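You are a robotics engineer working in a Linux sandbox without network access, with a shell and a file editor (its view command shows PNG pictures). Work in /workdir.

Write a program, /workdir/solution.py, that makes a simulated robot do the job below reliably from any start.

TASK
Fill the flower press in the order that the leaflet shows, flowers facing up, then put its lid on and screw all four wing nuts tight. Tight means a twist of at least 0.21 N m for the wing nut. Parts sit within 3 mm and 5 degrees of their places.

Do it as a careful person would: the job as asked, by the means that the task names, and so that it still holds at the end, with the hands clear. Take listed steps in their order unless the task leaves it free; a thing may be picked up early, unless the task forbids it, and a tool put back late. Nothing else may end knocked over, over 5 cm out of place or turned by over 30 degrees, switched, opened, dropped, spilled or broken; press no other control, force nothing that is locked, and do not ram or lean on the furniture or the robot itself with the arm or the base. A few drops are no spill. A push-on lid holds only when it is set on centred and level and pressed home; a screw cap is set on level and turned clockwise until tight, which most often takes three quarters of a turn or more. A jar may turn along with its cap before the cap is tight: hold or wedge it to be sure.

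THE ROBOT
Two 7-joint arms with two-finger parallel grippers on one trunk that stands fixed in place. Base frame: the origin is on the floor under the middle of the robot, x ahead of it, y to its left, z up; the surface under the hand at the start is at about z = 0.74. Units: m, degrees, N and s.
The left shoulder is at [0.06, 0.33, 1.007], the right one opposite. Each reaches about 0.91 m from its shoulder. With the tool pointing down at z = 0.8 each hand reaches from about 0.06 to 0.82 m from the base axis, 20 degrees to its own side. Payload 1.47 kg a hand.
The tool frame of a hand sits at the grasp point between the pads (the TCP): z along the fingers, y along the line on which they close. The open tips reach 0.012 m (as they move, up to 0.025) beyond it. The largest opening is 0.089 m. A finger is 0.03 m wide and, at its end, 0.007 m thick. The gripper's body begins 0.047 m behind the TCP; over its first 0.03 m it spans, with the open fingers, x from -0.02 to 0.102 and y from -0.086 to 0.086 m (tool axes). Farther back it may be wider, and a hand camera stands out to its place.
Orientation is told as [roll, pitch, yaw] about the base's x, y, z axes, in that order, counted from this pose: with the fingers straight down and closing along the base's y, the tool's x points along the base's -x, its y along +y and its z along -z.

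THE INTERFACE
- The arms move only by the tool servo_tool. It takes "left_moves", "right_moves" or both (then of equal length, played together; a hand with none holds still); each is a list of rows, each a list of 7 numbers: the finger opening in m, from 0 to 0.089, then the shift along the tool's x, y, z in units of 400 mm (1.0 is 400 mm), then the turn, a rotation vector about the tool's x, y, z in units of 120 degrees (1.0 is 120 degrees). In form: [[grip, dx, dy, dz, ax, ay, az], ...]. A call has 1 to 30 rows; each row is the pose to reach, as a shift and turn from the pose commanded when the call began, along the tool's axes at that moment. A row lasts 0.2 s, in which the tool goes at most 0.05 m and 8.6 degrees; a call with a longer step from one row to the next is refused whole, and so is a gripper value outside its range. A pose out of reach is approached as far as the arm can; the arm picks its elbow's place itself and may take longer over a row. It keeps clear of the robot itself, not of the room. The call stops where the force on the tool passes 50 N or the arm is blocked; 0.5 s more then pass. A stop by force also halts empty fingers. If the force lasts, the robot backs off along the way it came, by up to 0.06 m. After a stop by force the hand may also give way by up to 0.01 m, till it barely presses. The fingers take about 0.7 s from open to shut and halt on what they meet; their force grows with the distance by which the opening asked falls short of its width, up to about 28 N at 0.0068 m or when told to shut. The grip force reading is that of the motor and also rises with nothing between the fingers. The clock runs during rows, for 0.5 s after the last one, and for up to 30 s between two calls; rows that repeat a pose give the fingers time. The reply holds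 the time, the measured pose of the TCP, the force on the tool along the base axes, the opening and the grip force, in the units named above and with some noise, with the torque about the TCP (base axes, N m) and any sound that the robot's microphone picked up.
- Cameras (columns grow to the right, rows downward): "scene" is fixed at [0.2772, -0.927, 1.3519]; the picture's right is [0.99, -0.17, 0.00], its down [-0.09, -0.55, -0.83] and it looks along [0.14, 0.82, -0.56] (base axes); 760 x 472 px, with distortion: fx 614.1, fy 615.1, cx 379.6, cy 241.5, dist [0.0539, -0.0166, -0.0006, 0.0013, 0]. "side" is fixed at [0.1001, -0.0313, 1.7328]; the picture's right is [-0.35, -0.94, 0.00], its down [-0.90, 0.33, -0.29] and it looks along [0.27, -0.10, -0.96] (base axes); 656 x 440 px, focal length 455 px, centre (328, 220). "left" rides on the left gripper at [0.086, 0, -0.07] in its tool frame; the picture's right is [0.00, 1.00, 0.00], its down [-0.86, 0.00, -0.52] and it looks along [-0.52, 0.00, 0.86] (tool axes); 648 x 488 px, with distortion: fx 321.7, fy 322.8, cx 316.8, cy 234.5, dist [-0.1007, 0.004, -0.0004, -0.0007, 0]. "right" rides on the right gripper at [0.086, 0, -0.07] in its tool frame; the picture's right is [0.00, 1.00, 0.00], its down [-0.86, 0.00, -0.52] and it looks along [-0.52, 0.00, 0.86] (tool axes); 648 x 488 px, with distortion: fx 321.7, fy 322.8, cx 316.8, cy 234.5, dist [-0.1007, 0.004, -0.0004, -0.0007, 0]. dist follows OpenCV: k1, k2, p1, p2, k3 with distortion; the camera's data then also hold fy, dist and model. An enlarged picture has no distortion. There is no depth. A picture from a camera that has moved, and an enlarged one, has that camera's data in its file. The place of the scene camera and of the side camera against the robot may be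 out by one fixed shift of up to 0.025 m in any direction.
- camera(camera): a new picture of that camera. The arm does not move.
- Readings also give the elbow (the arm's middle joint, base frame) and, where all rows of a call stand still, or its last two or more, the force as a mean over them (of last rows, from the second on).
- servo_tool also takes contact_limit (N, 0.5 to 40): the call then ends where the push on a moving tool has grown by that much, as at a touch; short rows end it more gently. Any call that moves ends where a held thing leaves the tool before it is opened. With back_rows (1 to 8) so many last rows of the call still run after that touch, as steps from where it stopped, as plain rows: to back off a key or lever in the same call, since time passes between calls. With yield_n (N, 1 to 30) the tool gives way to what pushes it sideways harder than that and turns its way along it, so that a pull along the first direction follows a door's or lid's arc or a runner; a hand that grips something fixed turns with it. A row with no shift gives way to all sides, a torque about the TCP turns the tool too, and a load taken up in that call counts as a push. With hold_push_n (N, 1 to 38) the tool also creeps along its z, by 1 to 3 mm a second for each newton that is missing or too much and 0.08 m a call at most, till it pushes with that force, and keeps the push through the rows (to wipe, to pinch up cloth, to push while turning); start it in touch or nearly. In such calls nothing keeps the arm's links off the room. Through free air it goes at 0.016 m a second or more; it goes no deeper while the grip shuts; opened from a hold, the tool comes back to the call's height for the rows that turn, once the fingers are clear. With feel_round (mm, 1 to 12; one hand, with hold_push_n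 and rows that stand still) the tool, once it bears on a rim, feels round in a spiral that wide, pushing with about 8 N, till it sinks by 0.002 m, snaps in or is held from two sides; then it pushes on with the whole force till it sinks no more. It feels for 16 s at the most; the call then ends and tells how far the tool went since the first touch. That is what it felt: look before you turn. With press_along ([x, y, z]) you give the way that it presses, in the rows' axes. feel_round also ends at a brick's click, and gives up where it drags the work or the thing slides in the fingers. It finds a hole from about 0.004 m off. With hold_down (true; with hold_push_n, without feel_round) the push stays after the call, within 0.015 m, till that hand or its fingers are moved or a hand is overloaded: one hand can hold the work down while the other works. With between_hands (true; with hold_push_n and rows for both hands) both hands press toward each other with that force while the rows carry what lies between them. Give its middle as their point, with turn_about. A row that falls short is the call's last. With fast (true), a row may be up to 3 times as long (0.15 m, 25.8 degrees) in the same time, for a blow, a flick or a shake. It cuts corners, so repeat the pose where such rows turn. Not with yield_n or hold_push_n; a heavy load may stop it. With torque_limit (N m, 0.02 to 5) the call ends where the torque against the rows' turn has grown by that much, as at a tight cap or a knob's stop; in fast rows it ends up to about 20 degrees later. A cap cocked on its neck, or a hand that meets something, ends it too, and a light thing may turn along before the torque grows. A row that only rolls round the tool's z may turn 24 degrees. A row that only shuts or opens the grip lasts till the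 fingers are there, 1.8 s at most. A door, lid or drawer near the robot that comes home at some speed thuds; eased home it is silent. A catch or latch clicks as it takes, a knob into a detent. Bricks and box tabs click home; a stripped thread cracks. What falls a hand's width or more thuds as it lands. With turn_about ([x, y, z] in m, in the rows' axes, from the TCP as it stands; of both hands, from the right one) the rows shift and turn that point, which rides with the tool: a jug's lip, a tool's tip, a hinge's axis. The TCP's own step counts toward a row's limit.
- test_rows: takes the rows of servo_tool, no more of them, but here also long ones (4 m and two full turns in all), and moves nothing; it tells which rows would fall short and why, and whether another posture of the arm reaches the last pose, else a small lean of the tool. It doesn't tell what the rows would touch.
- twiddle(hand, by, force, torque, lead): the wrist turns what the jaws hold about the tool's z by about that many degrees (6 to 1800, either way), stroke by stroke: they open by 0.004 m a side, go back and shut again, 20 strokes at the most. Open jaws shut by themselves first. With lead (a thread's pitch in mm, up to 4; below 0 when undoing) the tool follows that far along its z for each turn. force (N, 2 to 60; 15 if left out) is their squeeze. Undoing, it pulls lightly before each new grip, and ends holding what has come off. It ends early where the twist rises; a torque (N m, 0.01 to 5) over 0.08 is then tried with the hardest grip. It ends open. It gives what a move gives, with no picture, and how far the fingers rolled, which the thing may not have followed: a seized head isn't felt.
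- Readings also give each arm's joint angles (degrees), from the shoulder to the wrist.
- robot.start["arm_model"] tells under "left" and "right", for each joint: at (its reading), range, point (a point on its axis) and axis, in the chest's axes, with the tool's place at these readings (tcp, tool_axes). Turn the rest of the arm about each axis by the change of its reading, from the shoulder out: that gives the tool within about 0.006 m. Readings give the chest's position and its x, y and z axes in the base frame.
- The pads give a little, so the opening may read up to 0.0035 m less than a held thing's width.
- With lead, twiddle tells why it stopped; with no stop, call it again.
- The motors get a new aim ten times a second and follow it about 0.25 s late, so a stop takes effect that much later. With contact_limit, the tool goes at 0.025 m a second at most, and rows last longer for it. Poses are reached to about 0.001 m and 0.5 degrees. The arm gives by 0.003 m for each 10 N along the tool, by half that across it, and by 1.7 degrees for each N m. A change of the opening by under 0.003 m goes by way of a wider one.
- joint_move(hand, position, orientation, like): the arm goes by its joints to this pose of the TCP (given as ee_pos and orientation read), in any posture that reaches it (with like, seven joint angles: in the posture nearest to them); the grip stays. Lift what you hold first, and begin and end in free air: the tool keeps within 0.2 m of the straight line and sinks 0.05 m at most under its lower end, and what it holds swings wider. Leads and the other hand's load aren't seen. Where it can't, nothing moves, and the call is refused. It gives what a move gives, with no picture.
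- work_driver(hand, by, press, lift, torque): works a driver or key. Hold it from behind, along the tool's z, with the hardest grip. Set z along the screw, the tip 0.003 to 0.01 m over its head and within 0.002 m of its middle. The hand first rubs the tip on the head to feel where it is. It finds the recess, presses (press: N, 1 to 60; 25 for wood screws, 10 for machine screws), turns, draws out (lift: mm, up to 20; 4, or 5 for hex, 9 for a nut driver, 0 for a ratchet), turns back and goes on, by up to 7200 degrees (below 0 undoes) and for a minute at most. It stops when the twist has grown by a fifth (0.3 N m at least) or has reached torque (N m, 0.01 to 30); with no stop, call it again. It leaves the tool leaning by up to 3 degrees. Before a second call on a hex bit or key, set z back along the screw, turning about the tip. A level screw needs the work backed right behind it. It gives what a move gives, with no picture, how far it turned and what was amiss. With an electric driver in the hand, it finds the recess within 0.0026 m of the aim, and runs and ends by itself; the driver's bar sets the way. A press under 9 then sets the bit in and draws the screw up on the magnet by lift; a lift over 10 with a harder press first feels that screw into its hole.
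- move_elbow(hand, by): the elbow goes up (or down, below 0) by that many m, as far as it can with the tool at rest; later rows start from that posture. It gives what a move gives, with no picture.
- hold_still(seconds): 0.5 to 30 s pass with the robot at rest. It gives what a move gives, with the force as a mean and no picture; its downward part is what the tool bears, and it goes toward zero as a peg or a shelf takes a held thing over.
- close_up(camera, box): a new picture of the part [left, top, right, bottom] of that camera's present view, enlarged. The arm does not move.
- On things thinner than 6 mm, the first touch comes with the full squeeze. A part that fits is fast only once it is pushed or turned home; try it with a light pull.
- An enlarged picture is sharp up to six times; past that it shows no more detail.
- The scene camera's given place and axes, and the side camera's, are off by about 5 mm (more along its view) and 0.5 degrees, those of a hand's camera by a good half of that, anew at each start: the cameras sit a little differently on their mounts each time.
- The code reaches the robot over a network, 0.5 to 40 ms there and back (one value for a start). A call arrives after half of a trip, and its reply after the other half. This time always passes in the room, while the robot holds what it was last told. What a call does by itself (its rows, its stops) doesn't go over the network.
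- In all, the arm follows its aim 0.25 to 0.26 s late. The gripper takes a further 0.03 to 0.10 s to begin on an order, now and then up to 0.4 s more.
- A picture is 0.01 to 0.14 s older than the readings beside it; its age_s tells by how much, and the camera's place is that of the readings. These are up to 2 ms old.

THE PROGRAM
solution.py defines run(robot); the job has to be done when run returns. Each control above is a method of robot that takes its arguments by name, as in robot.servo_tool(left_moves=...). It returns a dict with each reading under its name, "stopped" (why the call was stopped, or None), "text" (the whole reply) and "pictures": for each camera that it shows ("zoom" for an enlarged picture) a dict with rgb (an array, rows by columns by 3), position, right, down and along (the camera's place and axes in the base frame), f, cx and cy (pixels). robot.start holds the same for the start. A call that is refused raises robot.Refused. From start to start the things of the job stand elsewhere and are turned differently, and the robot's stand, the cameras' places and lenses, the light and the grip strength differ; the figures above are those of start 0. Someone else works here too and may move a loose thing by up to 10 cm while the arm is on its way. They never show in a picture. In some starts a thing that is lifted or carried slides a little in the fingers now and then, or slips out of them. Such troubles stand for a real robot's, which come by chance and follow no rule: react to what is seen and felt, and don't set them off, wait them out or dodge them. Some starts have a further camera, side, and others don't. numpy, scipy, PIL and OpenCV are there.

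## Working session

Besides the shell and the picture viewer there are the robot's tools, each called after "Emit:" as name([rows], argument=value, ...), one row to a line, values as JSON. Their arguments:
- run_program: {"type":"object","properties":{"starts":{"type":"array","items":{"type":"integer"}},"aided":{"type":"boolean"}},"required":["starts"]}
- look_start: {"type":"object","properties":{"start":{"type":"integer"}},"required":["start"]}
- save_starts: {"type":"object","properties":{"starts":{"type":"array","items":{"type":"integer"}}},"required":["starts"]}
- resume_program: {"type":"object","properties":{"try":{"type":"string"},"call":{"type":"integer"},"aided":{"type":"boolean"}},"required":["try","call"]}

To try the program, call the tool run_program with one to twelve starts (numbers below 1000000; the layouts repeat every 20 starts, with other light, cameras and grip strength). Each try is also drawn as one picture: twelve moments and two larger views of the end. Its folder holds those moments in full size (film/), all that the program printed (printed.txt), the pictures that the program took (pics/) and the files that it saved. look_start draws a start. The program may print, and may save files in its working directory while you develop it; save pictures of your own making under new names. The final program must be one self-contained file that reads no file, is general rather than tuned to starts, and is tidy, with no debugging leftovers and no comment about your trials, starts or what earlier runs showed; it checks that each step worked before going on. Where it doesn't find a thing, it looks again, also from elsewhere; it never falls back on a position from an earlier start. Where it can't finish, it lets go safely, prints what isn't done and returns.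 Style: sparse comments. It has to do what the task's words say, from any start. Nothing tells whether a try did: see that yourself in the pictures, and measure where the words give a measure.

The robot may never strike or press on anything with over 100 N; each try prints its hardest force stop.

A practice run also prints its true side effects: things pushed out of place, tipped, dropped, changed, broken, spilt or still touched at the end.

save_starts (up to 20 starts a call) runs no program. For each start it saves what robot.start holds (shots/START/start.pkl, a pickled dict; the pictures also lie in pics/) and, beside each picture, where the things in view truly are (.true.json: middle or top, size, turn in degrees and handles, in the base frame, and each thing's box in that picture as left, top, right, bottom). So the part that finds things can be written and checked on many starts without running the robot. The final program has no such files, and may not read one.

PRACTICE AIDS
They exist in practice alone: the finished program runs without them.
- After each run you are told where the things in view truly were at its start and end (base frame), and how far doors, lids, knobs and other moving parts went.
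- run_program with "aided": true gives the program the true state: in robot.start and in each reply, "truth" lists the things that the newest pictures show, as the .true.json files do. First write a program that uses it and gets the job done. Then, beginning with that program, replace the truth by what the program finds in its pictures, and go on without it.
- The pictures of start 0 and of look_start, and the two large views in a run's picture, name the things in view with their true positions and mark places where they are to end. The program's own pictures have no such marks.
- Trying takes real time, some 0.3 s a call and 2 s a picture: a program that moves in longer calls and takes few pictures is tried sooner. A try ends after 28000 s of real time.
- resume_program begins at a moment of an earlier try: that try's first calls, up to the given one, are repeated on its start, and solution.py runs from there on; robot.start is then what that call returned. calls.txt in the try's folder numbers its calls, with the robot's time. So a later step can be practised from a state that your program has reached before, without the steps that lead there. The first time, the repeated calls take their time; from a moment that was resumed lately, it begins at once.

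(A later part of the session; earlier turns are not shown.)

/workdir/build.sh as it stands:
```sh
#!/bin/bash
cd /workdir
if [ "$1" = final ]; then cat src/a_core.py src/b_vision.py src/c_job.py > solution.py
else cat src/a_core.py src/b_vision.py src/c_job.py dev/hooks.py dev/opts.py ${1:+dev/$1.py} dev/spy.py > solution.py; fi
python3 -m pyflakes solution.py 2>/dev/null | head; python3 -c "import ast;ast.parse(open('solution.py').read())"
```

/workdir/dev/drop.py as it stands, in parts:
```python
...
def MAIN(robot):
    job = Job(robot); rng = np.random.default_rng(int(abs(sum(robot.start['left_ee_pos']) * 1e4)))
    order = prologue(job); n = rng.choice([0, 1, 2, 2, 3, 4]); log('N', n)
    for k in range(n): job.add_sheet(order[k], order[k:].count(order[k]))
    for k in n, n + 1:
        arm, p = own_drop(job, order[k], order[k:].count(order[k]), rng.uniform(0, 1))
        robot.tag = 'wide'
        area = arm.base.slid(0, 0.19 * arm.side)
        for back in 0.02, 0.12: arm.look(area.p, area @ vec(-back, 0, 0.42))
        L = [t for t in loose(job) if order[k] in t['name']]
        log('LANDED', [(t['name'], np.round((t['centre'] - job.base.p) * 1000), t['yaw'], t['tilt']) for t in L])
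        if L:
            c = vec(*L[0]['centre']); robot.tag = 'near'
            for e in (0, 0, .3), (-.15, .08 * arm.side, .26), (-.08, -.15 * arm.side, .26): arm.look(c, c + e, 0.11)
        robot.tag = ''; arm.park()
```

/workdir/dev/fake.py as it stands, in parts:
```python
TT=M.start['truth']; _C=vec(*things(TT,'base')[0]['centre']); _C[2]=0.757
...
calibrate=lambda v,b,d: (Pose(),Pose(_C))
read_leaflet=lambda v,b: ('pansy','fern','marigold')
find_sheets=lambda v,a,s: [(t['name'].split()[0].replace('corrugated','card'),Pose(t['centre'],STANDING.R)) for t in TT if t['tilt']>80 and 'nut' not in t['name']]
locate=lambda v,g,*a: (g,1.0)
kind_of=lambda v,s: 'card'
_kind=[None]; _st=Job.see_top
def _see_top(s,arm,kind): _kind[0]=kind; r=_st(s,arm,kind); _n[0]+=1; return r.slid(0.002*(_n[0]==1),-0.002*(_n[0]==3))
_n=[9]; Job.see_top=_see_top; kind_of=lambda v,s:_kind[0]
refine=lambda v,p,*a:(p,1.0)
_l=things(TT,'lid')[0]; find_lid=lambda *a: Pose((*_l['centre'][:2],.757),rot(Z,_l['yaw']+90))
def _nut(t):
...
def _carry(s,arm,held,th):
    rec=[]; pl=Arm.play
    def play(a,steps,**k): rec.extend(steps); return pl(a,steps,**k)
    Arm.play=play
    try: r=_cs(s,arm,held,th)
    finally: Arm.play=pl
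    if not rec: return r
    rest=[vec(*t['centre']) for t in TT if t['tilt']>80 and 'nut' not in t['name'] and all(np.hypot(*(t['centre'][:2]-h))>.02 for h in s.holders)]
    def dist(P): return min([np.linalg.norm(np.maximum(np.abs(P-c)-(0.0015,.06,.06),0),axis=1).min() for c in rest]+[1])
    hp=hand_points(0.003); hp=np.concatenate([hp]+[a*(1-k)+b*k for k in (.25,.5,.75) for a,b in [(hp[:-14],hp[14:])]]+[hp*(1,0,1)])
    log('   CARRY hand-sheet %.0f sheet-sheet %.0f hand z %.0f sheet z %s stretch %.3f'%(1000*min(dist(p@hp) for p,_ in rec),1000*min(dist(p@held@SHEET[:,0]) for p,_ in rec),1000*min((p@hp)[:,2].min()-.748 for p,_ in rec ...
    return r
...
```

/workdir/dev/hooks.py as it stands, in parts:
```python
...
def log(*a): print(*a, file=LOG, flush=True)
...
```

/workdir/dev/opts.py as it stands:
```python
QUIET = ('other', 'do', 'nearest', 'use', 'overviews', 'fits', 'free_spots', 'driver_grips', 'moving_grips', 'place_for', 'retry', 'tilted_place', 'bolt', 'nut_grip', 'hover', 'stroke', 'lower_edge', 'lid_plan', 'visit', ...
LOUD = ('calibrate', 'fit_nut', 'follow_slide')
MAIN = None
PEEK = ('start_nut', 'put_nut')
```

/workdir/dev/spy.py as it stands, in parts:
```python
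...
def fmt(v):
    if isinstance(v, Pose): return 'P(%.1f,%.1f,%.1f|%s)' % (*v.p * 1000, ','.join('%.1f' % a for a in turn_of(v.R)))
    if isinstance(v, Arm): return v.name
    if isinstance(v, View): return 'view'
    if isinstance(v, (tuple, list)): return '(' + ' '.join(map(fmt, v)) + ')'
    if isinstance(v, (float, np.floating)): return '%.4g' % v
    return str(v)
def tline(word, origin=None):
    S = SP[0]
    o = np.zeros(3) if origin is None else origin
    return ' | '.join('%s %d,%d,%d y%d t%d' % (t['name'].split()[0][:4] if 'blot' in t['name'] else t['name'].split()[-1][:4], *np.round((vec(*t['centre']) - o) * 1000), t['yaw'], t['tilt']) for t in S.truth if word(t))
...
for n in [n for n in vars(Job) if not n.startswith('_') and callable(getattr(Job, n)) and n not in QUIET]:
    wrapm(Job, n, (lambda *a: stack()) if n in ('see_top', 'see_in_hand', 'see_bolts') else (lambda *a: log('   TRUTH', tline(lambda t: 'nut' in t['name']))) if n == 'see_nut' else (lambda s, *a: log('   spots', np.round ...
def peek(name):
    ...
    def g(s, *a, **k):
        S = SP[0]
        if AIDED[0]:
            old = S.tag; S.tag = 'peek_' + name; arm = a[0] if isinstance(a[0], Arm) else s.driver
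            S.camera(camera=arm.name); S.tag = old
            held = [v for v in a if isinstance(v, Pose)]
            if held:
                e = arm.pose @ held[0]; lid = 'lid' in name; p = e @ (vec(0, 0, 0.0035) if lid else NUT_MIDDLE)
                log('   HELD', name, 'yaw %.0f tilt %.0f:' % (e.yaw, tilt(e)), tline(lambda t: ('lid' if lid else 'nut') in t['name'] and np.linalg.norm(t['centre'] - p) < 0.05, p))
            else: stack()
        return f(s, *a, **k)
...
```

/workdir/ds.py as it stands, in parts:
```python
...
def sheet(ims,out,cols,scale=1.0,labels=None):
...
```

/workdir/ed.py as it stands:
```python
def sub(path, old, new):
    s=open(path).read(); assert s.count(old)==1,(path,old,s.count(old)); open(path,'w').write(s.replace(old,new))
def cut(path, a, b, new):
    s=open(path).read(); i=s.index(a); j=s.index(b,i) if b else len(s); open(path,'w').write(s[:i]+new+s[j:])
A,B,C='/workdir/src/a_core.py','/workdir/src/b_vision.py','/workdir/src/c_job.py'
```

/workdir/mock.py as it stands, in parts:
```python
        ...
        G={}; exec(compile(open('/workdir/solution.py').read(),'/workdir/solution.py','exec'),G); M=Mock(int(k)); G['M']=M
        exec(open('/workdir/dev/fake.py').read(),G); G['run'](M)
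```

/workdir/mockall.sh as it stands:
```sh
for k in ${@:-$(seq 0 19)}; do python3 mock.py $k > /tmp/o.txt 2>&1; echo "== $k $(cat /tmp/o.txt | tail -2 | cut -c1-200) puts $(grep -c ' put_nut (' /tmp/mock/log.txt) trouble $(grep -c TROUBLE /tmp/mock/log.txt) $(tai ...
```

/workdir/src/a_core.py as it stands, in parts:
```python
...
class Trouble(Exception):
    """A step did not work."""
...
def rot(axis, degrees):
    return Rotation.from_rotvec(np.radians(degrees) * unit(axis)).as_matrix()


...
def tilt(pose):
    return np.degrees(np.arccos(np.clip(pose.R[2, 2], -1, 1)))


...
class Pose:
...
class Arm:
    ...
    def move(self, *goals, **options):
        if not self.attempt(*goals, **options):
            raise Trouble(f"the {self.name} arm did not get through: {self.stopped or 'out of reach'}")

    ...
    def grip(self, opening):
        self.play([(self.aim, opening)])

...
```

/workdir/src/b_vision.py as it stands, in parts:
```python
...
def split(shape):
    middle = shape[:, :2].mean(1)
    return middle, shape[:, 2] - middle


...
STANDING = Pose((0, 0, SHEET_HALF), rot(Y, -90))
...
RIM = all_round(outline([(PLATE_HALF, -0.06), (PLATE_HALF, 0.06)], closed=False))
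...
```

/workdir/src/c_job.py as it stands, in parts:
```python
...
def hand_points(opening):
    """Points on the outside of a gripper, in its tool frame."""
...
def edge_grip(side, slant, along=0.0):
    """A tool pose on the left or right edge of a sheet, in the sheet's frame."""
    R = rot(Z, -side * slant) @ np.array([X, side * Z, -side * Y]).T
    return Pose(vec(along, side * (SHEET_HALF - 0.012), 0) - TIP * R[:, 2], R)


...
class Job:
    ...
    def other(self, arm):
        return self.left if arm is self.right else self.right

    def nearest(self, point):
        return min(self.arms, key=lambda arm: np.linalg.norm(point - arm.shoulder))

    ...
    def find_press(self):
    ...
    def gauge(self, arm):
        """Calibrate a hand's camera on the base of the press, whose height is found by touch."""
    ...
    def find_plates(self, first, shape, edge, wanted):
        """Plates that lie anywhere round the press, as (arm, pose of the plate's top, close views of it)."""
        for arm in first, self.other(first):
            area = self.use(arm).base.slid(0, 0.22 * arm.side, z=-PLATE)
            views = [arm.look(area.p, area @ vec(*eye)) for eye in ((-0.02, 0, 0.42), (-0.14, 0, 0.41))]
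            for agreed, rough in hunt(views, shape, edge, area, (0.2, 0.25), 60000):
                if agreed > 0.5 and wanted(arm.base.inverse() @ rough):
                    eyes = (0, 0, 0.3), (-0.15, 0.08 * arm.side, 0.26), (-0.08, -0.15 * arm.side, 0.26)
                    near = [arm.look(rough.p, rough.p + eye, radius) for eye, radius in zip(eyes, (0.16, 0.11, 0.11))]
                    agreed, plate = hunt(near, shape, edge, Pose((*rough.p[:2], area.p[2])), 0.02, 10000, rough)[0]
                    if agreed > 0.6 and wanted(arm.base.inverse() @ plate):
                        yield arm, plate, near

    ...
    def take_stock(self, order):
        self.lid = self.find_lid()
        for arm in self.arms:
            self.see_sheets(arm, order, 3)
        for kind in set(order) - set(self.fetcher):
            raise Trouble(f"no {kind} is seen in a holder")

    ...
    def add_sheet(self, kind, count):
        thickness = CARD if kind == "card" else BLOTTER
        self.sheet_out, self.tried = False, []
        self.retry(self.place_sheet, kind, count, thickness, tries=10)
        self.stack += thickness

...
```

```bash
cd /workdir && python3 - <<'E'
from ed import *
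sub(C,"if agreed > 0.6 and wanted(arm.base","if agreed > 0.7 and wanted(arm.base")
F='dev/fake.py'
sub(F,"find_sheets=lambda v,a,s: [(t['name'].split()[0].replace('corrugated','card'),Pose(t['centre'],STANDING.R)) for t in TT if t['tilt']>80 and 'nut' not in t['name']]",
"""_GONE=[]
find_sheets=lambda v,a,s: [(t['name'].split()[0].replace('corrugated','card'),Pose(t['centre'],STANDING.R)) for t in TT if t['tilt']>80 and 'nut' not in t['name'] and abs(t['centre'][1]-a.p[1])<.2 and all(np.linalg.norm(t['centre']-g)>.02 for g in _GONE)]
_pl=Job.pluck_sheet
def _pluck(s,arm,sheet): _GONE.append(sheet.p); return _pl(s,arm,sheet)
Job.pluck_sheet=_pluck""")
cut(F,"_kind=[None]","refine=","""_kind=[None]; _st=Job.see_top
def _see_top(s,arm,kind,*a): _kind[0]=kind; return _st(s,arm,kind,*a)
Job.see_top=_see_top; kind_of=lambda v,s:_kind[0]
""")
sub(F,"find_lid=lambda *a: Pose((*_l['centre'][:2],.757),rot(Z,_l['yaw']+90))","""hunt=lambda *a: [(1.0,Pose((*_l['centre'][:2],.757),rot(Z,_l['yaw']+90)))]
along_bar=lambda v,p:p
_lio=Job.lid_is_on; _lc=[0]
def _lid_on(s): _lio(s); _lc[0]+=1; return _lc[0]>1
Job.lid_is_on=_lid_on""")
sub(F,"all(np.hypot(*(t['centre'][:2]-h))>.02 for h in s.holders)","all(np.linalg.norm(t['centre']-h)>.02 for h in _GONE)")
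sub(F,"hp=hand_points(0.003); hp=np.concatenate([hp]+[a*(1-k)+b*k for k in (.25,.5,.75) for a,b in [(hp[:-14],hp[14:])]]+[hp*(1,0,1)])","hp=hand_points(0.003)")
sub('dev/opts.py',"'overviews', ","'find_plates', 'scoops', 'layable', 'clears', 'untried', 'map_out', 'meeting', ")
E
./build.sh && time bash mockall.sh 2>&1 | cut -c1-200; grep -c hand_over /tmp/mock/log?*.txt | tr '\n' ' '
```

```text
== 0  puts 0 trouble 0 END t850 real 5 calls 455
== 1  puts 3 trouble 0 END t955 real 6 calls 517
== 2  puts 0 trouble 0 END t842 real 4 calls 453
== 3  puts 2 trouble 0 END t877 real 6 calls 486
== 4  puts 1 trouble 0 END t883 real 5 calls 475
== 5  puts 0 trouble 0 END t877 real 4 calls 459
== 6  puts 0 trouble 0 END t851 real 4 calls 456
== 7  puts 2 trouble 0 END t891 real 5 calls 481
== 8  puts 2 trouble 0 END t896 real 4 calls 483
== 9  puts 2 trouble 0 END t901 real 7 calls 482
== 10  puts 0 trouble 0 END t839 real 6 calls 453
== 11  puts 0 trouble 0 END t826 real 6 calls 451
== 12  puts 1 trouble 0 END t875 real 6 calls 472
== 13  puts 1 trouble 0 END t878 real 7 calls 473
== 14  puts 2 trouble 0 END t871 real 6 calls 479
== 15  puts 1 trouble 0 END t876 real 7 calls 474
== 16  puts 2 trouble 0 END t885 real 7 calls 482
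== 17  puts 1 trouble 0 END t882 real 7 calls 469
== 18  puts 0 trouble 0 END t850 real 7 calls 455
== 19  puts 0 trouble 0 END t839 real 6 calls 454
/tmp/mock/log0.txt:0 /tmp/mock/log1.txt:0 /tmp/mock/log10.txt:0 /tmp/mock/log11.txt:0 /tmp/mock/log12.txt:0 /tmp/mock/log13.txt:0 /tmp/mock/log14.txt:0 /tmp/mock/log15.txt:0 /tmp/mock/log16.txt:0 /tmp/mock/log17.txt:0 /tmp/mock/log18.txt:0 /tmp/mock/log19.txt:0 /tmp/mock/log2.txt:0 /tmp/mock/log3.txt:0 /tmp/mock/log4.txt:0 /tmp/mock/log5.txt:0 /tmp/mock/log6.txt:0 /tmp/mock/log7.txt:0 /tmp/mock/log8.txt:0 /tmp/mock/log9.txt:0 
real	2m17.946s
user	2m12.304s
sys	0m5.827s
```

```bash
cd /workdir && cat > dev/drop2.py <<'E'
# own practice drops: open the fingers somewhere on the way, then let the real recovery work
PLAN = []
_carry0, _grip0 = Job.carry_sheet, Job.sheet_grip
def carry_sheet(job, arm, held, th):
    f = PLAN.pop() if PLAN else None
    if f is None or f > 1: return _carry0(job, arm, held, th)
    rec = []; arm.play = lambda steps, **k: rec.extend(steps) or True
    _carry0(job, arm, held, th); del arm.play
    n = int(round(f * len(rec)))
    if n: arm.play(rec[:n])
    log('DROP f %.2f' % f, fmt(arm.aim @ held))
    arm.grip(0.03); arm.move(arm.aim @ Pose((0, 0, -0.04)), step=0.04); arm.grip(0)
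    raise Trouble('own drop')
def sheet_grip(job, arm, sheet):
    if PLAN and PLAN[-1] > 1: log('OFFSET GRIP'); return sheet @ edge_grip(arm.side, 14, 0.036)
    return _grip0(job, arm, sheet)
Job.carry_sheet, Job.sheet_grip = carry_sheet, sheet_grip
_scoop0 = Job.scoop_sheet
def scoop_sheet(job, top, th, turns):
    c = job.base @ top.p
    log('   LOOSE rel', np.round(top.p * 1000), 'yaw %.0f tilt %.0f' % (top.yaw, tilt(top)), '| truth', tline(lambda t: np.linalg.norm(t['centre'] - c) < .02, job.base.p))
    return _scoop0(job, top, th, turns)
Job.scoop_sheet = scoop_sheet
def MAIN(robot):
    job = Job(robot); rng = np.random.default_rng(int(abs(sum(robot.start['left_ee_pos']) * 1e4)))
    job.find_press(); job.driver = job.nearest(job.base.p)
    for arm in job.driver, job.other(job.driver): job.gauge(arm)
    order = ['card', 'pansy', 'card', 'fern', 'card', 'marigold']
    job.take_stock(order)
    n = rng.choice([0, 0, 1, 1, 2, 3]); log('N', n)
    for k in range(n + 2):
        if k >= n: PLAN[:] = [rng.choice([0, 2, rng.uniform(0, .3), rng.uniform(0, 1), rng.uniform(0, 1), rng.uniform(0, 1)])]
        job.add_sheet(order[k], order[k:].count(order[k]))
E
python3 - <<'E'
from ed import *
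F='dev/fake.py'
sub(F,"hunt=lambda *a: [(1.0,Pose((*_l['centre'][:2],.757),rot(Z,_l['yaw']+90)))]","""_rg=np.random.default_rng(int(_C[0]*1000)); _LO=[0]
def hunt(v,shape,edge,area,spread,count,guess=None):
    if shape is RIM: return [(1.0,Pose((*_l['centre'][:2],.757),rot(Z,_l['yaw']+90)))]
    if guess: return [(1.0,guess)]
    a=_rg.uniform(0,360); t=_rg.choice([0,12,12]); y=.27 if edge is brown_edge else -.2
    return [(1.0,Pose(_C+(.05,y,-.007+t*.001),rot(rot(Z,a)@X,t)@rot(Z,_rg.uniform(0,90))))]
clutter_round=lambda *a: np.zeros((0,3))
_ps=Job.place_sheet
def _place(s,kind,*a): _kind[0]=kind; return _ps(s,kind,*a)
Job.place_sheet=_place""")
sub('dev/spy.py',"if n in ('see_top', 'see_in_hand', 'see_bolts')","if n in ('see_top', 'see_bolts', 'lid_is_on')")
E
./build.sh drop2 && bash mockall.sh 0 1 2 3 4 5 6 7 8 9 2>&1 | cut -c1-250; grep -hE "TROUBLE|DROP|OFFSET|hand_over|drag|scoop_sheet|put_in" /tmp/mock/log[0-9].txt | cut -c1-110 | head -70
```

```text
== 0  puts 0 trouble 7 END t331 real 21 calls 195
== 1  puts 0 trouble 10 END t422 real 25 calls 247
== 2  puts 0 trouble 2 END t434 real 7 calls 245
== 3  puts 0 trouble 7 END t346 real 15 calls 207
== 4  puts 0 trouble 7 END t333 real 12 calls 196
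== 5  puts 0 trouble 7 END t486 real 16 calls 275
== 6  puts 0 trouble 7 END t434 real 15 calls 247
== 7  puts 0 trouble 7 END t442 real 13 calls 252
== 8  puts 0 trouble 7 END t434 real 20 calls 252
== 9  puts 0 trouble 7 END t333 real 14 calls 195
DROP f 0.38 P(516.6,72.5,844.6|13.2,-36.9,-2.6)
TROUBLE in carry_sheet own drop q [  0   0   0   0   0   0 -83] [  0   0   0   0   0   0 -58]
TROUBLE in place_sheet own drop q [  0   0   0   0   0   0 -83] [  0   0   0   0   0   0 -58]
     #93 t164 drag (P(50.0,270.0,-7.0|0.0,0.0,37.1) P(50.0,375.0,-6.0|0.0,0.0,0.0)) -> None
TROUBLE in scoop_sheet a loose sheet has no edge that a finger gets under q [  0   0   0   0   0   0 -28] [  0
TROUBLE in retrieve_sheet a loose sheet has no edge that a finger gets under q [  0   0   0   0   0   0 -28] [
TROUBLE in place_sheet a loose sheet has no edge that a finger gets under q [  0   0   0   0   0   0 -28] [  0
   #122 t213 scoop_sheet (P(50.0,270.0,5.0|12.1,0.7,-23.9) 0.003 (P(0.0,0.0,0.0|0.0,0.0,0.0) P(0.0,0.0,0.0|0.0
  #133 t230 put_in (left P(16.5,0.0,73.9|-89.4,11.8,11.8) 0.003 (P(0.0,0.0,0.0|0.0,0.0,0.0) P(0.0,0.0,0.0|0.0,
DROP f 0.00 P(514.0,-360.0,848.0|0.0,-90.0,0.0)
TROUBLE in carry_sheet own drop q [  0   0   0   0   0   0 -58] [   0    0    0    0    0    0 -145]
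TROUBLE in place_sheet own drop q [  0   0   0   0   0   0 -58] [   0    0    0    0    0    0 -145]
   #179 t304 scoop_sheet (P(50.0,-200.0,5.0|-7.2,9.6,-3.5) 0.002 (P(0.0,0.0,0.0|0.0,0.0,0.0))) -> (right P(-20
  #190 t322 put_in (right P(-20.0,0.0,72.2|90.0,-0.0,0.0) 0.002 (P(0.0,0.0,0.0|0.0,0.0,0.0))) -> right
DROP f 0.05 P(661.1,230.1,847.8|1.5,-82.3,-0.7)
TROUBLE in carry_sheet own drop q [   0    0    0    0    0    0 -137] [  0   0   0   0   0   0 -58]
TROUBLE in place_sheet own drop q [   0    0    0    0    0    0 -137] [  0   0   0   0   0   0 -58]
     #93 t157 drag (P(50.0,270.0,-7.0|0.0,0.0,9.6) P(50.0,375.0,-6.0|0.0,0.0,0.0)) -> None
TROUBLE in scoop_sheet a loose sheet has no edge that a finger gets under q [  0   0   0   0   0   0 -47] [  0
TROUBLE in retrieve_sheet a loose sheet has no edge that a finger gets under q [  0   0   0   0   0   0 -47] [
TROUBLE in place_sheet a loose sheet has no edge that a finger gets under q [  0   0   0   0   0   0 -47] [  0
     #116 t195 drag (P(50.0,270.0,-7.0|0.0,0.0,-14.2) P(80.0,375.0,-6.0|0.0,0.0,0.0)) -> None
TROUBLE in scoop_sheet a loose sheet has no edge that a finger gets under q [  0   0   0   0   0   0 -58] [  0
TROUBLE in retrieve_sheet a loose sheet has no edge that a finger gets under q [  0   0   0   0   0   0 -58] [
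TROUBLE in place_sheet a loose sheet has no edge that a finger gets under q [  0   0   0   0   0   0 -58] [  0
   #145 t242 scoop_sheet (P(50.0,270.0,5.0|-9.3,-7.9,-36.3) 0.003 (P(0.0,0.0,0.0|0.0,0.0,0.0) P(0.0,0.0,0.0|0.
   #159 t270 hand_over (right P(19.3,0.0,84.3|-29.6,110.4,110.4) 0.003) -> P(11.6,-0.0,70.8|-89.5,11.0,11.0)
  #170 t287 put_in (right P(19.3,0.0,84.3|-29.6,110.4,110.4) 0.003 (P(0.0,0.0,0.0|0.0,0.0,0.0) P(0.0,0.0,0.0|0
DROP f 0.57 P(648.1,-157.6,847.3|-11.7,-36.7,-1.3)
TROUBLE in carry_sheet own drop q [  0   0   0   0   0   0 -58] [  0   0   0   0   0   0 -81]
TROUBLE in place_sheet own drop q [  0   0   0   0   0   0 -58] [  0   0   0   0   0   0 -81]
   #217 t366 scoop_sheet (P(50.0,-200.0,5.0|-5.7,10.9,40.7) 0.002 (P(0.0,0.0,0.0|0.0,0.0,0.0))) -> (right P(0.
   #231 t394 hand_over (right P(0.0,0.0,82.9|84.9,-35.2,35.2) 0.002) -> P(11.6,0.0,70.8|-89.5,11.0,11.0)
  #242 t411 put_in (right P(0.0,0.0,82.9|84.9,-35.2,35.2) 0.002 (P(0.0,0.0,0.0|0.0,0.0,0.0))) -> left
  #77 t129 put_in (left P(6.7,0.0,71.7|-89.8,6.3,6.3) 0.003 (P(0.0,0.0,0.0|0.0,0.0,0.0) P(0.0,0.0,0.0|0.0,0.0,
  #102 t173 put_in (right P(18.0,-0.0,68.7|88.8,17.3,-17.3) 0.002 (P(0.0,0.0,0.0|0.0,0.0,0.0))) -> right
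  #127 t218 put_in (left P(6.7,-0.0,71.7|-89.8,6.3,6.3) 0.003 (P(0.0,0.0,0.0|0.0,0.0,0.0) P(0.0,0.0,0.0|0.0,0.
OFFSET GRIP
   #155 t273 hand_over (right P(-23.3,-0.0,79.5|89.5,11.0,-11.0) 0.002) -> P(-0.0,0.0,72.2|-90.0,0.0,0.0)
  #166 t290 put_in (right P(-23.3,-0.0,79.5|89.5,11.0,-11.0) 0.002 (P(0.0,0.0,0.0|0.0,0.0,0.0))) -> left
DROP f 0.00 P(410.0,190.0,848.0|0.0,-90.0,0.0)
TROUBLE in carry_sheet own drop q [   0    0    0    0    0    0 -147] [  0   0   0   0   0   0 -58]
TROUBLE in place_sheet own drop q [   0    0    0    0    0    0 -147] [  0   0   0   0   0   0 -58]
   #215 t379 scoop_sheet (P(50.0,270.0,5.0|-7.8,-9.2,-7.5) 0.003 (P(0.0,0.0,0.0|0.0,0.0,0.0) P(0.0,0.0,0.0|0.0
   #229 t407 hand_over (right P(-19.3,0.0,84.3|87.8,23.5,-23.5) 0.003) -> P(0.0,0.0,72.2|-90.0,0.0,0.0)
  #240 t424 put_in (right P(-19.3,0.0,84.3|87.8,23.5,-23.5) 0.003 (P(0.0,0.0,0.0|0.0,0.0,0.0) P(0.0,0.0,0.0|0.
DROP f 0.51 P(617.9,4.1,843.0|17.8,-22.1,-2.1)
TROUBLE in carry_sheet own drop q [  0   0   0   0   0   0 -66] [  0   0   0   0   0   0 -58]
TROUBLE in place_sheet own drop q [  0   0   0   0   0   0 -66] [  0   0   0   0   0   0 -58]
   #96 t155 scoop_sheet (P(50.0,270.0,5.0|11.7,2.8,5.4) 0.003 (P(0.0,0.0,0.0|0.0,0.0,0.0) P(0.0,0.0,0.0|0.0,0.
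  #107 t173 put_in (left P(-20.0,0.0,72.2|-90.0,0.0,0.0) 0.003 (P(0.0,0.0,0.0|0.0,0.0,0.0) P(0.0,0.0,0.0|0.0,0
DROP f 0.87 P(588.0,-265.3,844.0|-19.2,-14.5,-0.6)
TROUBLE in carry_sheet own drop q [  0   0   0   0   0   0 -58] [  0   0   0   0   0   0 -54]
TROUBLE in place_sheet own drop q [  0   0   0   0   0   0 -58] [  0   0   0   0   0   0 -54]
     #148 t248 drag (P(50.0,-200.0,-7.0|0.0,0.0,-9.7) P(50.0,-375.0,-7.0|0.0,0.0,-0.0)) -> None
TROUBLE in scoop_sheet a loose sheet has no edge that a finger gets under q [  0   0   0   0   0   0 -58] [  0
TROUBLE in retrieve_sheet a loose sheet has no edge that a finger gets under q [  0   0   0   0   0   0 -58] [
TROUBLE in place_sheet a loose sheet has no edge that a finger gets under q [  0   0   0   0   0   0 -58] [  0
   #177 t290 scoop_sheet (P(50.0,-200.0,5.0|11.9,1.9,17.6) 0.002 (P(0.0,0.0,0.0|0.0,0.0,0.0))) -> (right P(-20
   #191 t318 hand_over (right P(-20.0,0.0,72.2|-90.0,0.0,0.0) 0.002) -> P(11.6,-0.0,70.8|-14.7,-119.8,-119.8)
  #202 t335 put_in (right P(-20.0,0.0,72.2|-90.0,0.0,0.0) 0.002 (P(0.0,0.0,0.0|0.0,0.0,0.0))) -> left
DROP f 0.88 P(595.6,-48.5,840.7|25.0,-0.0,0.0)
TROUBLE in carry_sheet own drop q [  0   0   0   0   0   0 -28] [  0   0   0   0   0   0 -58]
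TROUBLE in place_sheet own drop q [  0   0   0   0   0   0 -28] [  0   0   0   0   0   0 -58]
   #99 t169 scoop_sheet (P(50.0,270.0,5.0|11.7,2.8,5.4) 0.003 (P(0.0,0.0,0.0|0.0,0.0,0.0) P(0.0,0.0,0.0|0.0,0.
  #110 t187 put_in (left P(-20.0,0.0,72.2|-90.0,0.0,0.0) 0.003 (P(0.0,0.0,0.0|0.0,0.0,0.0) P(0.0,0.0,0.0|0.0,0
DROP f 0.28 P(620.9,-288.3,849.2|-5.7,-59.4,-1.5)
TROUBLE in carry_sheet own drop q [  0   0   0   0   0   0 -58] [   0    0    0    0    0    0 -111]
TROUBLE in place_sheet own drop q [  0   0   0   0   0   0 -58] [   0    0    0    0    0    0 -111]
     #151 t260 drag (P(50.0,-200.0,-7.0|0.0,0.0,-9.7) P(50.0,-375.0,-7.0|0.0,0.0,-0.0)) -> None
```

```bash
cd /workdir; ./build.sh drop2
```

```text
(no output)
```

Emit:
run_program(starts=[120,121,122,123,124,125,126,127,129,130], aided=true)

```text
start 120: the program ran to its end; ended at 805 s after 382 calls; force stops 0; side effects: none; picture: runs/027_start120/film.png
truly, at the start (base frame, m): corrugated card middle [0.36, 0.14, 0.808], turned -90.0 degrees; pansy blotter middle [0.514, -0.36, 0.808], turned -90.0 degrees; corrugated card middle [0.435, 0.14, 0.808], turned -90.0 degrees; fern blotter middle [0.439, -0.5, 0.808], turned -90.0 degrees; corrugated card middle [0.51, 0.14, 0.808], turned -90.0 degrees; marigold blotter middle [0.364, -0.375, 0.808], turned -90.0 degrees; flower press lid middle [0.5, -0.017, 0.76], turned -90.0 degrees; wing nut middle [0.484, -0.317, 0.756], turned 111.0 degrees; wing nut middle [0.605, -0.035, 0.756], turned -135.0 degrees; wing nut middle [0.356, 0.052, 0.756], turned -106.0 degrees; wing nut middle [0.419, -0.291, 0.756], turned 136.0 degrees; flower press base middle [0.48, -0.185, 0.768], turned -90.0 degrees; flower press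 drawing board middle [0.47, -0.185, 0.75], turned -90.0 degrees; flower press leaflet middle [0.771, -0.114, 0.873], turned -92.0 degrees
truly, at the end (base frame, m): corrugated card middle [0.36, 0.14, 0.808], turned -90.0 degrees; pansy blotter middle [0.48, -0.186, 0.761], turned 1.0 degrees; corrugated card middle [0.48, -0.186, 0.763], turned -91.0 degrees; fern blotter middle [0.44, -0.5, 0.808], turned -90.0 degrees; corrugated card middle [0.48, -0.186, 0.758], turned -90.0 degrees; marigold blotter middle [0.365, -0.375, 0.808], turned -90.0 degrees; flower press lid middle [0.5, -0.018, 0.76], turned -89.0 degrees; wing nut middle [0.484, -0.317, 0.756], turned 107.0 degrees; wing nut middle [0.605, -0.035, 0.756], turned -135.0 degrees; wing nut middle [0.356, 0.052, 0.756], turned -106.0 degrees; wing nut middle [0.419, -0.291, 0.756], turned 136.0 degrees; flower press base middle [0.48, -0.185, 0.768], turned -90.0 degrees; flower press drawing board middle [0.47, -0.185, 0.75], turned -90.0 degrees; flower press leaflet middle [0.771, -0.114, 0.873], turned -92.0 degrees

start 121: the program ran to its end; ended at 463 s after 232 calls; force stops 0; side effects: none; picture: runs/027_start121/film.png
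truly, at the start (base frame, m): corrugated card middle [0.51, 0.24, 0.808], turned -90.0 degrees; pansy blotter middle [0.664, -0.26, 0.808], turned -90.0 degrees; corrugated card middle [0.585, 0.24, 0.808], turned -90.0 degrees; fern blotter middle [0.589, -0.4, 0.808], turned -90.0 degrees; corrugated card middle [0.66, 0.24, 0.808], turned -90.0 degrees; marigold blotter middle [0.514, -0.275, 0.808], turned -90.0 degrees; flower press lid middle [0.65, 0.083, 0.76], turned -90.0 degrees; wing nut middle [0.54, 0.308, 0.756], turned -47.0 degrees; wing nut middle [0.759, 0.092, 0.756], turned -175.0 degrees; wing nut middle [0.731, -0.151, 0.756], turned 39.0 degrees; wing nut middle [0.515, 0.035, 0.756], turned -75.0 degrees; flower press base middle [0.63, -0.085, 0.768], turned -90.0 degrees; flower press drawing board middle [0.62, -0.085, 0.75], turned -90.0 degrees
truly, at the end (base frame, m): corrugated card middle [0.51, 0.24, 0.808], turned -90.0 degrees; pansy blotter middle [0.63, -0.087, 0.761], turned -90.0 degrees; corrugated card middle [0.63, -0.087, 0.763], turned 1.0 degrees; fern blotter middle [0.59, -0.4, 0.808], turned -90.0 degrees; corrugated card middle [0.629, -0.087, 0.758], turned -90.0 degrees; marigold blotter middle [0.515, -0.275, 0.808], turned -90.0 degrees; flower press lid middle [0.65, 0.083, 0.76], turned -90.0 degrees; wing nut middle [0.54, 0.308, 0.756], turned -47.0 degrees; wing nut middle [0.759, 0.092, 0.756], turned -175.0 degrees; wing nut middle [0.731, -0.151, 0.756], turned 39.0 degrees; wing nut middle [0.515, 0.035, 0.756], turned -75.0 degrees; flower press base middle [0.63, -0.085, 0.768], turned -90.0 degrees; flower press drawing board middle [0.62, -0.085, 0.75], turned -90.0 degrees; flower press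 leaflet middle [0.921, -0.109, 0.873], turned -93.0 degrees

start 122: the program ran to its end; ended at 475 s after 232 calls; force stops 0; side effects: none; picture: runs/027_start122/film.png
truly, at the start (base frame, m): corrugated card middle [0.41, 0.19, 0.808], turned -90.0 degrees; pansy blotter middle [0.564, -0.31, 0.808], turned -90.0 degrees; corrugated card middle [0.485, 0.19, 0.808], turned -90.0 degrees; fern blotter middle [0.489, -0.45, 0.808], turned -90.0 degrees; corrugated card middle [0.56, 0.19, 0.808], turned -90.0 degrees; marigold blotter middle [0.414, -0.325, 0.808], turned -90.0 degrees; flower press lid middle [0.55, 0.033, 0.76], turned -90.0 degrees; wing nut middle [0.414, 0.097, 0.756], turned 58.0 degrees; wing nut middle [0.346, -0.251, 0.748], turned 122.0 degrees; wing nut middle [0.352, -0.329, 0.748], turned -77.0 degrees; wing nut middle [0.652, -0.286, 0.756], turned -81.0 degrees; flower press base middle [0.53, -0.135, 0.768], turned -90.0 degrees; flower press drawing board middle [0.52, -0.135, 0.75], turned -90.0 degrees
truly, at the end (base frame, m): corrugated card middle [0.409, 0.19, 0.808], turned -90.0 degrees; pansy blotter middle [0.529, -0.135, 0.761], turned 0.0 degrees; corrugated card middle [0.528, -0.135, 0.764], turned 0.0 degrees; fern blotter middle [0.49, -0.45, 0.808], turned -90.0 degrees; corrugated card middle [0.53, -0.136, 0.758], turned -89.0 degrees; marigold blotter middle [0.415, -0.325, 0.808], turned -90.0 degrees; flower press lid middle [0.549, 0.033, 0.76], turned -90.0 degrees; wing nut middle [0.413, 0.097, 0.756], turned 58.0 degrees; wing nut middle [0.346, -0.251, 0.748], turned 122.0 degrees; wing nut middle [0.352, -0.329, 0.748], turned -77.0 degrees; wing nut middle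 [0.652, -0.286, 0.756], turned -76.0 degrees; flower press base middle [0.529, -0.135, 0.768], turned -90.0 degrees; flower press drawing board middle [0.519, -0.135, 0.75], turned -90.0 degrees; flower press leaflet middle [0.822, -0.192, 0.873], turned -90.0 degrees

start 123: the program ran to its end; ended at 372 s after 189 calls; force stops 0; side effects: none; picture: runs/027_start123/film.png
truly, at the start (base frame, m): corrugated card middle [0.46, 0.09, 0.808], turned -90.0 degrees; pansy blotter middle [0.614, -0.41, 0.808], turned -90.0 degrees; corrugated card middle [0.535, 0.09, 0.808], turned -90.0 degrees; fern blotter middle [0.539, -0.55, 0.808], turned -90.0 degrees; corrugated card middle [0.61, 0.09, 0.808], turned -90.0 degrees; marigold blotter middle [0.464, -0.425, 0.808], turned -90.0 degrees; flower press lid middle [0.6, -0.067, 0.76], turned -90.0 degrees; wing nut middle [0.641, 0.084, 0.756], turned -68.0 degrees; wing nut middle [0.674, -0.386, 0.756], turned -90.0 degrees; wing nut middle [0.484, -0.312, 0.756], turned -54.0 degrees; wing nut middle [0.683, -0.231, 0.756], turned 164.0 degrees; flower press base middle [0.58, -0.235, 0.768], turned -90.0 degrees; flower press drawing board middle [0.57, -0.235, 0.75], turned -90.0 degrees
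truly, at the end (base frame, m): corrugated card middle [0.46, 0.09, 0.808], turned -90.0 degrees; pansy blotter middle [0.58, -0.233, 0.761], turned -90.0 degrees; corrugated card middle [0.58, -0.236, 0.763], turned -90.0 degrees; fern blotter middle [0.539, -0.55, 0.808], turned -90.0 degrees; corrugated card middle [0.58, -0.237, 0.758], turned -91.0 degrees; marigold blotter middle [0.467, -0.425, 0.808], turned -90.0 degrees; flower press lid middle [0.6, -0.067, 0.76], turned -90.0 degrees; wing nut middle [0.641, 0.084, 0.756], turned -68.0 degrees; wing nut middle [0.674, -0.386, 0.756], turned -90.0 degrees; wing nut middle [0.484, -0.312, 0.756], turned -54.0 degrees; wing nut middle [0.683, -0.231, 0.756], turned 164.0 degrees; flower press base middle [0.58, -0.235, 0.768], turned -90.0 degrees; flower press drawing board middle [0.57, -0.235, 0.75], turned -90.0 degrees
EXC 026)
    ~~~~~~~~^^^^^^^^^^^^^^^^^^^^^^^^^^^^^^^^^^^^^^^^^^^^^^^^^^^^^^^^^^^^^^^^^^^^^^^^^^^^^^
  File "solution.py", line 229, in move
    raise Trouble(f"the {self.name} arm did not get through: {self.stopped or 'out of reach'}")
<run_path>.Trouble: the right arm did not get through: out of reach

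start 124: the program ran to its end; ended at 832 s after 395 calls; force stops 0; side effects: none; picture: runs/027_start124/film.png
truly, at the start (base frame, m): corrugated card middle [0.46, 0.19, 0.808], turned -90.0 degrees; pansy blotter middle [0.615, -0.31, 0.808], turned -90.0 degrees; corrugated card middle [0.535, 0.19, 0.808], turned -90.0 degrees; fern blotter middle [0.54, -0.45, 0.808], turned -90.0 degrees; corrugated card middle [0.61, 0.19, 0.808], turned -90.0 degrees; marigold blotter middle [0.465, -0.325, 0.808], turned -90.0 degrees; flower press lid middle [0.485, 0.029, 0.76], turned 82.0 degrees; wing nut middle [0.699, 0.143, 0.756], turned -58.0 degrees; wing nut middle [0.713, -0.199, 0.756], turned 38.0 degrees; wing nut middle [0.595, 0.024, 0.756], turned -87.0 degrees; wing nut middle [0.425, -0.428, 0.756], turned 157.0 degrees; flower press base middle [0.58, -0.135, 0.768], turned -90.0 degrees; flower press drawing board middle [0.57, -0.135, 0.75], turned -90.0 degrees
truly, at the end (base frame, m): corrugated card middle [0.46, 0.19, 0.808], turned -90.0 degrees; pansy blotter middle [0.58, -0.136, 0.761], turned 0.0 degrees; corrugated card middle [0.579, -0.134, 0.763], turned -90.0 degrees; fern blotter middle [0.54, -0.45, 0.808], turned -90.0 degrees; corrugated card middle [0.579, -0.136, 0.758], turned -90.0 degrees; marigold blotter middle [0.465, -0.325, 0.808], turned -90.0 degrees; flower press lid middle [0.485, 0.029, 0.76], turned 82.0 degrees; wing nut middle [0.699, 0.143, 0.756], turned -58.0 degrees; wing nut middle [0.713, -0.199, 0.756], turned 38.0 degrees; wing nut middle [0.595, 0.024, 0.756], turned -87.0 degrees; wing nut middle [0.425, -0.428, 0.756], turned 157.0 degrees; flower press base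 middle [0.58, -0.135, 0.768], turned -90.0 degrees; flower press drawing board middle [0.57, -0.135, 0.75], turned -90.0 degrees; flower press leaflet middle [0.856, -0.055, 0.873], turned -86.0 degrees

start 125: the program ran to its end; ended at 468 s after 225 calls; force stops 0; side effects: none; picture: runs/027_start125/film.png
truly, at the start (base frame, m): corrugated card middle [0.31, 0.19, 0.808], turned -90.0 degrees; pansy blotter middle [0.465, -0.31, 0.808], turned -90.0 degrees; corrugated card middle [0.385, 0.19, 0.808], turned -90.0 degrees; fern blotter middle [0.39, -0.45, 0.808], turned -90.0 degrees; corrugated card middle [0.46, 0.19, 0.808], turned -90.0 degrees; marigold blotter middle [0.315, -0.325, 0.808], turned -90.0 degrees; flower press lid middle [0.422, 0.032, 0.76], turned 160.0 degrees; wing nut middle [0.249, -0.15, 0.748], turned -48.0 degrees; wing nut middle [0.412, -0.272, 0.756], turned 135.0 degrees; wing nut middle [0.533, -0.324, 0.756], turned 76.0 degrees; wing nut middle [0.437, -0.521, 0.756], turned 6.0 degrees; flower press base middle [0.43, -0.135, 0.768], turned -90.0 degrees; flower press drawing board middle [0.42, -0.135, 0.75], turned -90.0 degrees; flower press leaflet middle [0.727, -0.174, 0.873], turned -92.0 degrees
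truly, at the end (base frame, m): corrugated card middle [0.31, 0.19, 0.808], turned -90.0 degrees; pansy blotter middle [0.43, -0.137, 0.761], turned 1.0 degrees; corrugated card middle [0.43, -0.137, 0.763], turned 1.0 degrees; fern blotter middle [0.39, -0.45, 0.808], turned -90.0 degrees; corrugated card middle [0.431, -0.136, 0.758], turned -89.0 degrees; marigold blotter middle [0.315, -0.325, 0.808], turned -90.0 degrees; flower press lid middle [0.422, 0.032, 0.76], turned 160.0 degrees; wing nut middle [0.249, -0.15, 0.748], turned -48.0 degrees; wing nut middle [0.412, -0.272, 0.756], turned 135.0 degrees; wing nut middle [0.533, -0.324, 0.756], turned 75.0 degrees; wing nut middle [0.437, -0.521, 0.756], turned 6.0 degrees; flower press base middle [0.43, -0.135, 0.768], turned -90.0 degrees; flower press drawing board middle [0.42, -0.135, 0.75], turned -90.0 degrees; flower press leaflet middle [0.727, -0.174, 0.873], turned -92.0 degrees

start 126: the program ran to its end; ended at 368 s after 183 calls; force stops 0; side effects: none; picture: runs/027_start126/film.png
truly, at the start (base frame, m): corrugated card middle [0.41, 0.14, 0.808], turned -90.0 degrees; pansy blotter middle [0.565, -0.36, 0.808], turned -90.0 degrees; corrugated card middle [0.485, 0.14, 0.808], turned -90.0 degrees; fern blotter middle [0.49, -0.5, 0.808], turned -90.0 degrees; corrugated card middle [0.56, 0.14, 0.808], turned -90.0 degrees; marigold blotter middle [0.415, -0.375, 0.808], turned -90.0 degrees; flower press lid middle [0.459, -0.02, 0.76], turned 20.0 degrees; wing nut middle [0.6, 0.074, 0.756], turned 10.0 degrees; wing nut middle [0.624, -0.16, 0.756], turned -77.0 degrees; wing nut middle [0.359, -0.407, 0.749], turned 164.0 degrees; wing nut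 middle [0.557, -0.464, 0.756], turned 58.0 degrees; flower press base middle [0.53, -0.185, 0.768], turned -90.0 degrees; flower press drawing board middle [0.52, -0.185, 0.75], turned -90.0 degrees
truly, at the end (base frame, m): corrugated card middle [0.41, 0.14, 0.808], turned -90.0 degrees; pansy blotter middle [0.529, -0.185, 0.761], turned -179.0 degrees; corrugated card middle [0.529, -0.185, 0.764], turned -90.0 degrees; fern blotter middle [0.49, -0.5, 0.808], turned -90.0 degrees; corrugated card middle [0.531, -0.187, 0.758], turned -89.0 degrees; marigold blotter middle [0.415, -0.375, 0.808], turned -90.0 degrees; flower press lid middle [0.459, -0.02, 0.76], turned 20.0 degrees; wing nut middle [0.6, 0.074, 0.756], turned 10.0 degrees; wing nut middle [0.624, -0.16, 0.756], turned -77.0 degrees; wing nut middle [0.359, -0.407, 0.749], turned 164.0 degrees; wing nut middle [0.556, -0.463, 0.756], turned 58.0 degrees; flower press base middle [0.53, -0.185, 0.768], turned -90.0 degrees; flower press drawing board middle [0.52, -0.185, 0.75], turned -90.0 degrees; flower press leaflet middle [0.814, -0.262, 0.873], turned -93.0 degrees

start 127: the program ran to its end; ended at 1048 s after 476 calls; force stops 0; side effects: none; picture: runs/027_start127/film.png
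truly, at the start (base frame, m): corrugated card middle [0.36, 0.29, 0.808], turned -90.0 degrees; pansy blotter middle [0.514, -0.21, 0.808], turned -90.0 degrees; corrugated card middle [0.435, 0.29, 0.808], turned -90.0 degrees; fern blotter middle [0.439, -0.35, 0.808], turned -90.0 degrees; corrugated card middle [0.51, 0.29, 0.808], turned -90.0 degrees; marigold blotter middle [0.364, -0.225, 0.808], turned -90.0 degrees; flower press lid middle [0.5, 0.133, 0.76], turned -90.0 degrees; wing nut middle [0.573, -0.067, 0.756], turned -81.0 degrees; wing nut middle [0.359, 0.153, 0.756], turned 71.0 degrees; wing nut middle [0.393, 0.09, 0.756], turned -135.0 degrees; wing nut middle [0.306, 0.215, 0.746], turned 96.0 degrees; flower press base middle [0.48, -0.035, 0.768], turned -90.0 degrees; flower press drawing board middle [0.47, -0.035, 0.75], turned -90.0 degrees; flower press leaflet middle [0.787, -0.02, 0.873], turned -84.0 degrees
truly, at the end (base frame, m): corrugated card middle [0.36, 0.29, 0.808], turned -90.0 degrees; pansy blotter middle [0.515, -0.21, 0.808], turned -90.0 degrees; corrugated card middle [0.435, 0.29, 0.808], turned -90.0 degrees; fern blotter middle [0.44, -0.35, 0.808], turned -90.0 degrees; corrugated card middle [0.499, 0.029, 0.778], turned -98.0 degrees; marigold blotter middle [0.365, -0.225, 0.808], turned -90.0 degrees; flower press lid middle [0.5, 0.133, 0.76], turned -90.0 degrees; wing nut middle [0.573, -0.067, 0.756], turned -81.0 degrees; wing nut middle [0.359, 0.153, 0.756], turned 71.0 degrees; wing nut middle [0.393, 0.09, 0.756], turned -135.0 degrees; wing nut middle [0.306, 0.215, 0.746], turned 96.0 degrees; flower press base middle [0.48, -0.035, 0.768], turned -90.0 degrees; flower press drawing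 board middle [0.47, -0.035, 0.75], turned -90.0 degrees; flower press leaflet middle [0.787, -0.02, 0.873], turned -84.0 degrees
EXC ^^^^^^^^^^^^^^^^^^^^^^^^^^^^^^^^^^^^^^^
  File "solution.py", line 1654, in g
    try: r = f(*a, **k)
             ~^^^^^^^^^
  File "solution.py", line 1179, in see_top
    raise Trouble(f"the {kind} does not lie face up in the press")
<run_path>.Trouble: the card does not lie face up in the press

start 129: the program ran to its end; ended at 426 s after 218 calls; force stops 0; side effects: none; picture: runs/027_start129/film.png
truly, at the start (base frame, m): corrugated card middle [0.31, 0.24, 0.808], turned -90.0 degrees; pansy blotter middle [0.464, -0.26, 0.808], turned -90.0 degrees; corrugated card middle [0.385, 0.24, 0.808], turned -90.0 degrees; fern blotter middle [0.389, -0.4, 0.808], turned -90.0 degrees; corrugated card middle [0.46, 0.24, 0.808], turned -90.0 degrees; marigold blotter middle [0.314, -0.275, 0.808], turned -90.0 degrees; flower press lid middle [0.45, 0.083, 0.76], turned -90.0 degrees; wing nut middle [0.348, 0.018, 0.756], turned -133.0 degrees; wing nut middle [0.252, 0.229, 0.745], turned -100.0 degrees; wing nut middle [0.32, 0.134, 0.756], turned 158.0 degrees; wing nut middle [0.351, -0.327, 0.756], turned -168.0 degrees; flower press base middle [0.43, -0.085, 0.768], turned -90.0 degrees; flower press drawing board middle [0.42, -0.085, 0.75], turned -90.0 degrees; flower press leaflet middle [0.719, -0.169, 0.873], turned -98.0 degrees
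truly, at the end (base frame, m): corrugated card middle [0.308, 0.24, 0.808], turned -90.0 degrees; pansy blotter middle [0.43, -0.085, 0.761], turned -92.0 degrees; corrugated card middle [0.43, -0.085, 0.763], turned 1.0 degrees; fern blotter middle [0.429, -0.087, 0.766], turned -90.0 degrees; corrugated card middle [0.431, -0.086, 0.758], turned -91.0 degrees; marigold blotter middle [0.314, -0.275, 0.808], turned -90.0 degrees; flower press lid middle [0.448, 0.083, 0.76], turned -90.0 degrees; wing nut middle [0.347, 0.018, 0.756], turned -133.0 degrees; wing nut middle [0.252, 0.229, 0.745], turned -100.0 degrees; wing nut middle [0.318, 0.134, 0.756], turned 158.0 degrees; wing nut middle [0.35, -0.327, 0.756], turned -168.0 degrees; flower press base middle [0.429, -0.085, 0.768], turned -90.0 degrees; flower press drawing board middle [0.419, -0.085, 0.75], turned -90.0 degrees; flower press leaflet middle [0.719, -0.169, 0.873], turned -98.0 degrees

start 130: the program ran to its end; ended at 1516 s after 726 calls; force stops 0; side effects: press nut c on the floor; picture: runs/027_start130/film.png
truly, at the start (base frame, m): corrugated card middle [0.51, 0.14, 0.808], turned -90.0 degrees; pansy blotter middle [0.665, -0.36, 0.808], turned -90.0 degrees; corrugated card middle [0.585, 0.14, 0.808], turned -90.0 degrees; fern blotter middle [0.59, -0.5, 0.808], turned -90.0 degrees; corrugated card middle [0.66, 0.14, 0.808], turned -90.0 degrees; marigold blotter middle [0.515, -0.375, 0.808], turned -90.0 degrees; flower press lid middle [0.69, -0.019, 0.76], turned 99.0 degrees; wing nut middle [0.701, -0.302, 0.756], turned -156.0 degrees; wing nut middle [0.557, -0.341, 0.756], turned -37.0 degrees; wing nut middle [0.448, -0.105, 0.748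], turned -153.0 degrees; wing nut middle [0.565, -0.286, 0.756], turned 71.0 degrees; flower press base middle [0.63, -0.185, 0.768], turned -90.0 degrees; flower press drawing board middle [0.62, -0.185, 0.75], turned -90.0 degrees
truly, at the end (base frame, m): corrugated card middle [0.464, 0.11, 0.808], turned -86.0 degrees; pansy blotter middle [0.603, -0.207, 0.761], turned -85.0 degrees; corrugated card middle [0.639, -0.141, 0.781], turned -58.0 degrees; fern blotter middle [0.587, -0.522, 0.808], turned -86.0 degrees; corrugated card middle [0.603, -0.207, 0.758], turned -85.0 degrees; marigold blotter middle [0.502, -0.403, 0.808], turned -86.0 degrees; flower press lid middle [0.588, -0.025, 0.76], turned 107.0 degrees; wing nut middle [0.684, -0.317, 0.756], turned -152.0 degrees; wing nut middle [0.543, -0.366, 0.756], turned -33.0 degrees; wing nut middle [0.147, -0.561, 0.006], turned 71.0 degrees; wing nut middle [0.548, -0.311, 0.756], turned 75.0 degrees; flower press base middle [0.605, -0.207, 0.768], turned -86.0 degrees; flower press drawing board middle [0.596, -0.206, 0.75], turned -86.0 degrees; flower press leaflet middle [0.919, -0.105, 0.873], turned -86.0 degrees
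EXC ^^^^^^^^^^^^^^^^^^^^^^^^^^^^^^^^^^^^^^^
  File "solution.py", line 1654, in g
    try: r = f(*a, **k)
             ~^^^^^^^^^
  File "solution.py", line 1179, in see_top
    raise Trouble(f"the {kind} does not lie face up in the press")
<run_path>.Trouble: the card does not lie face up in the press
```

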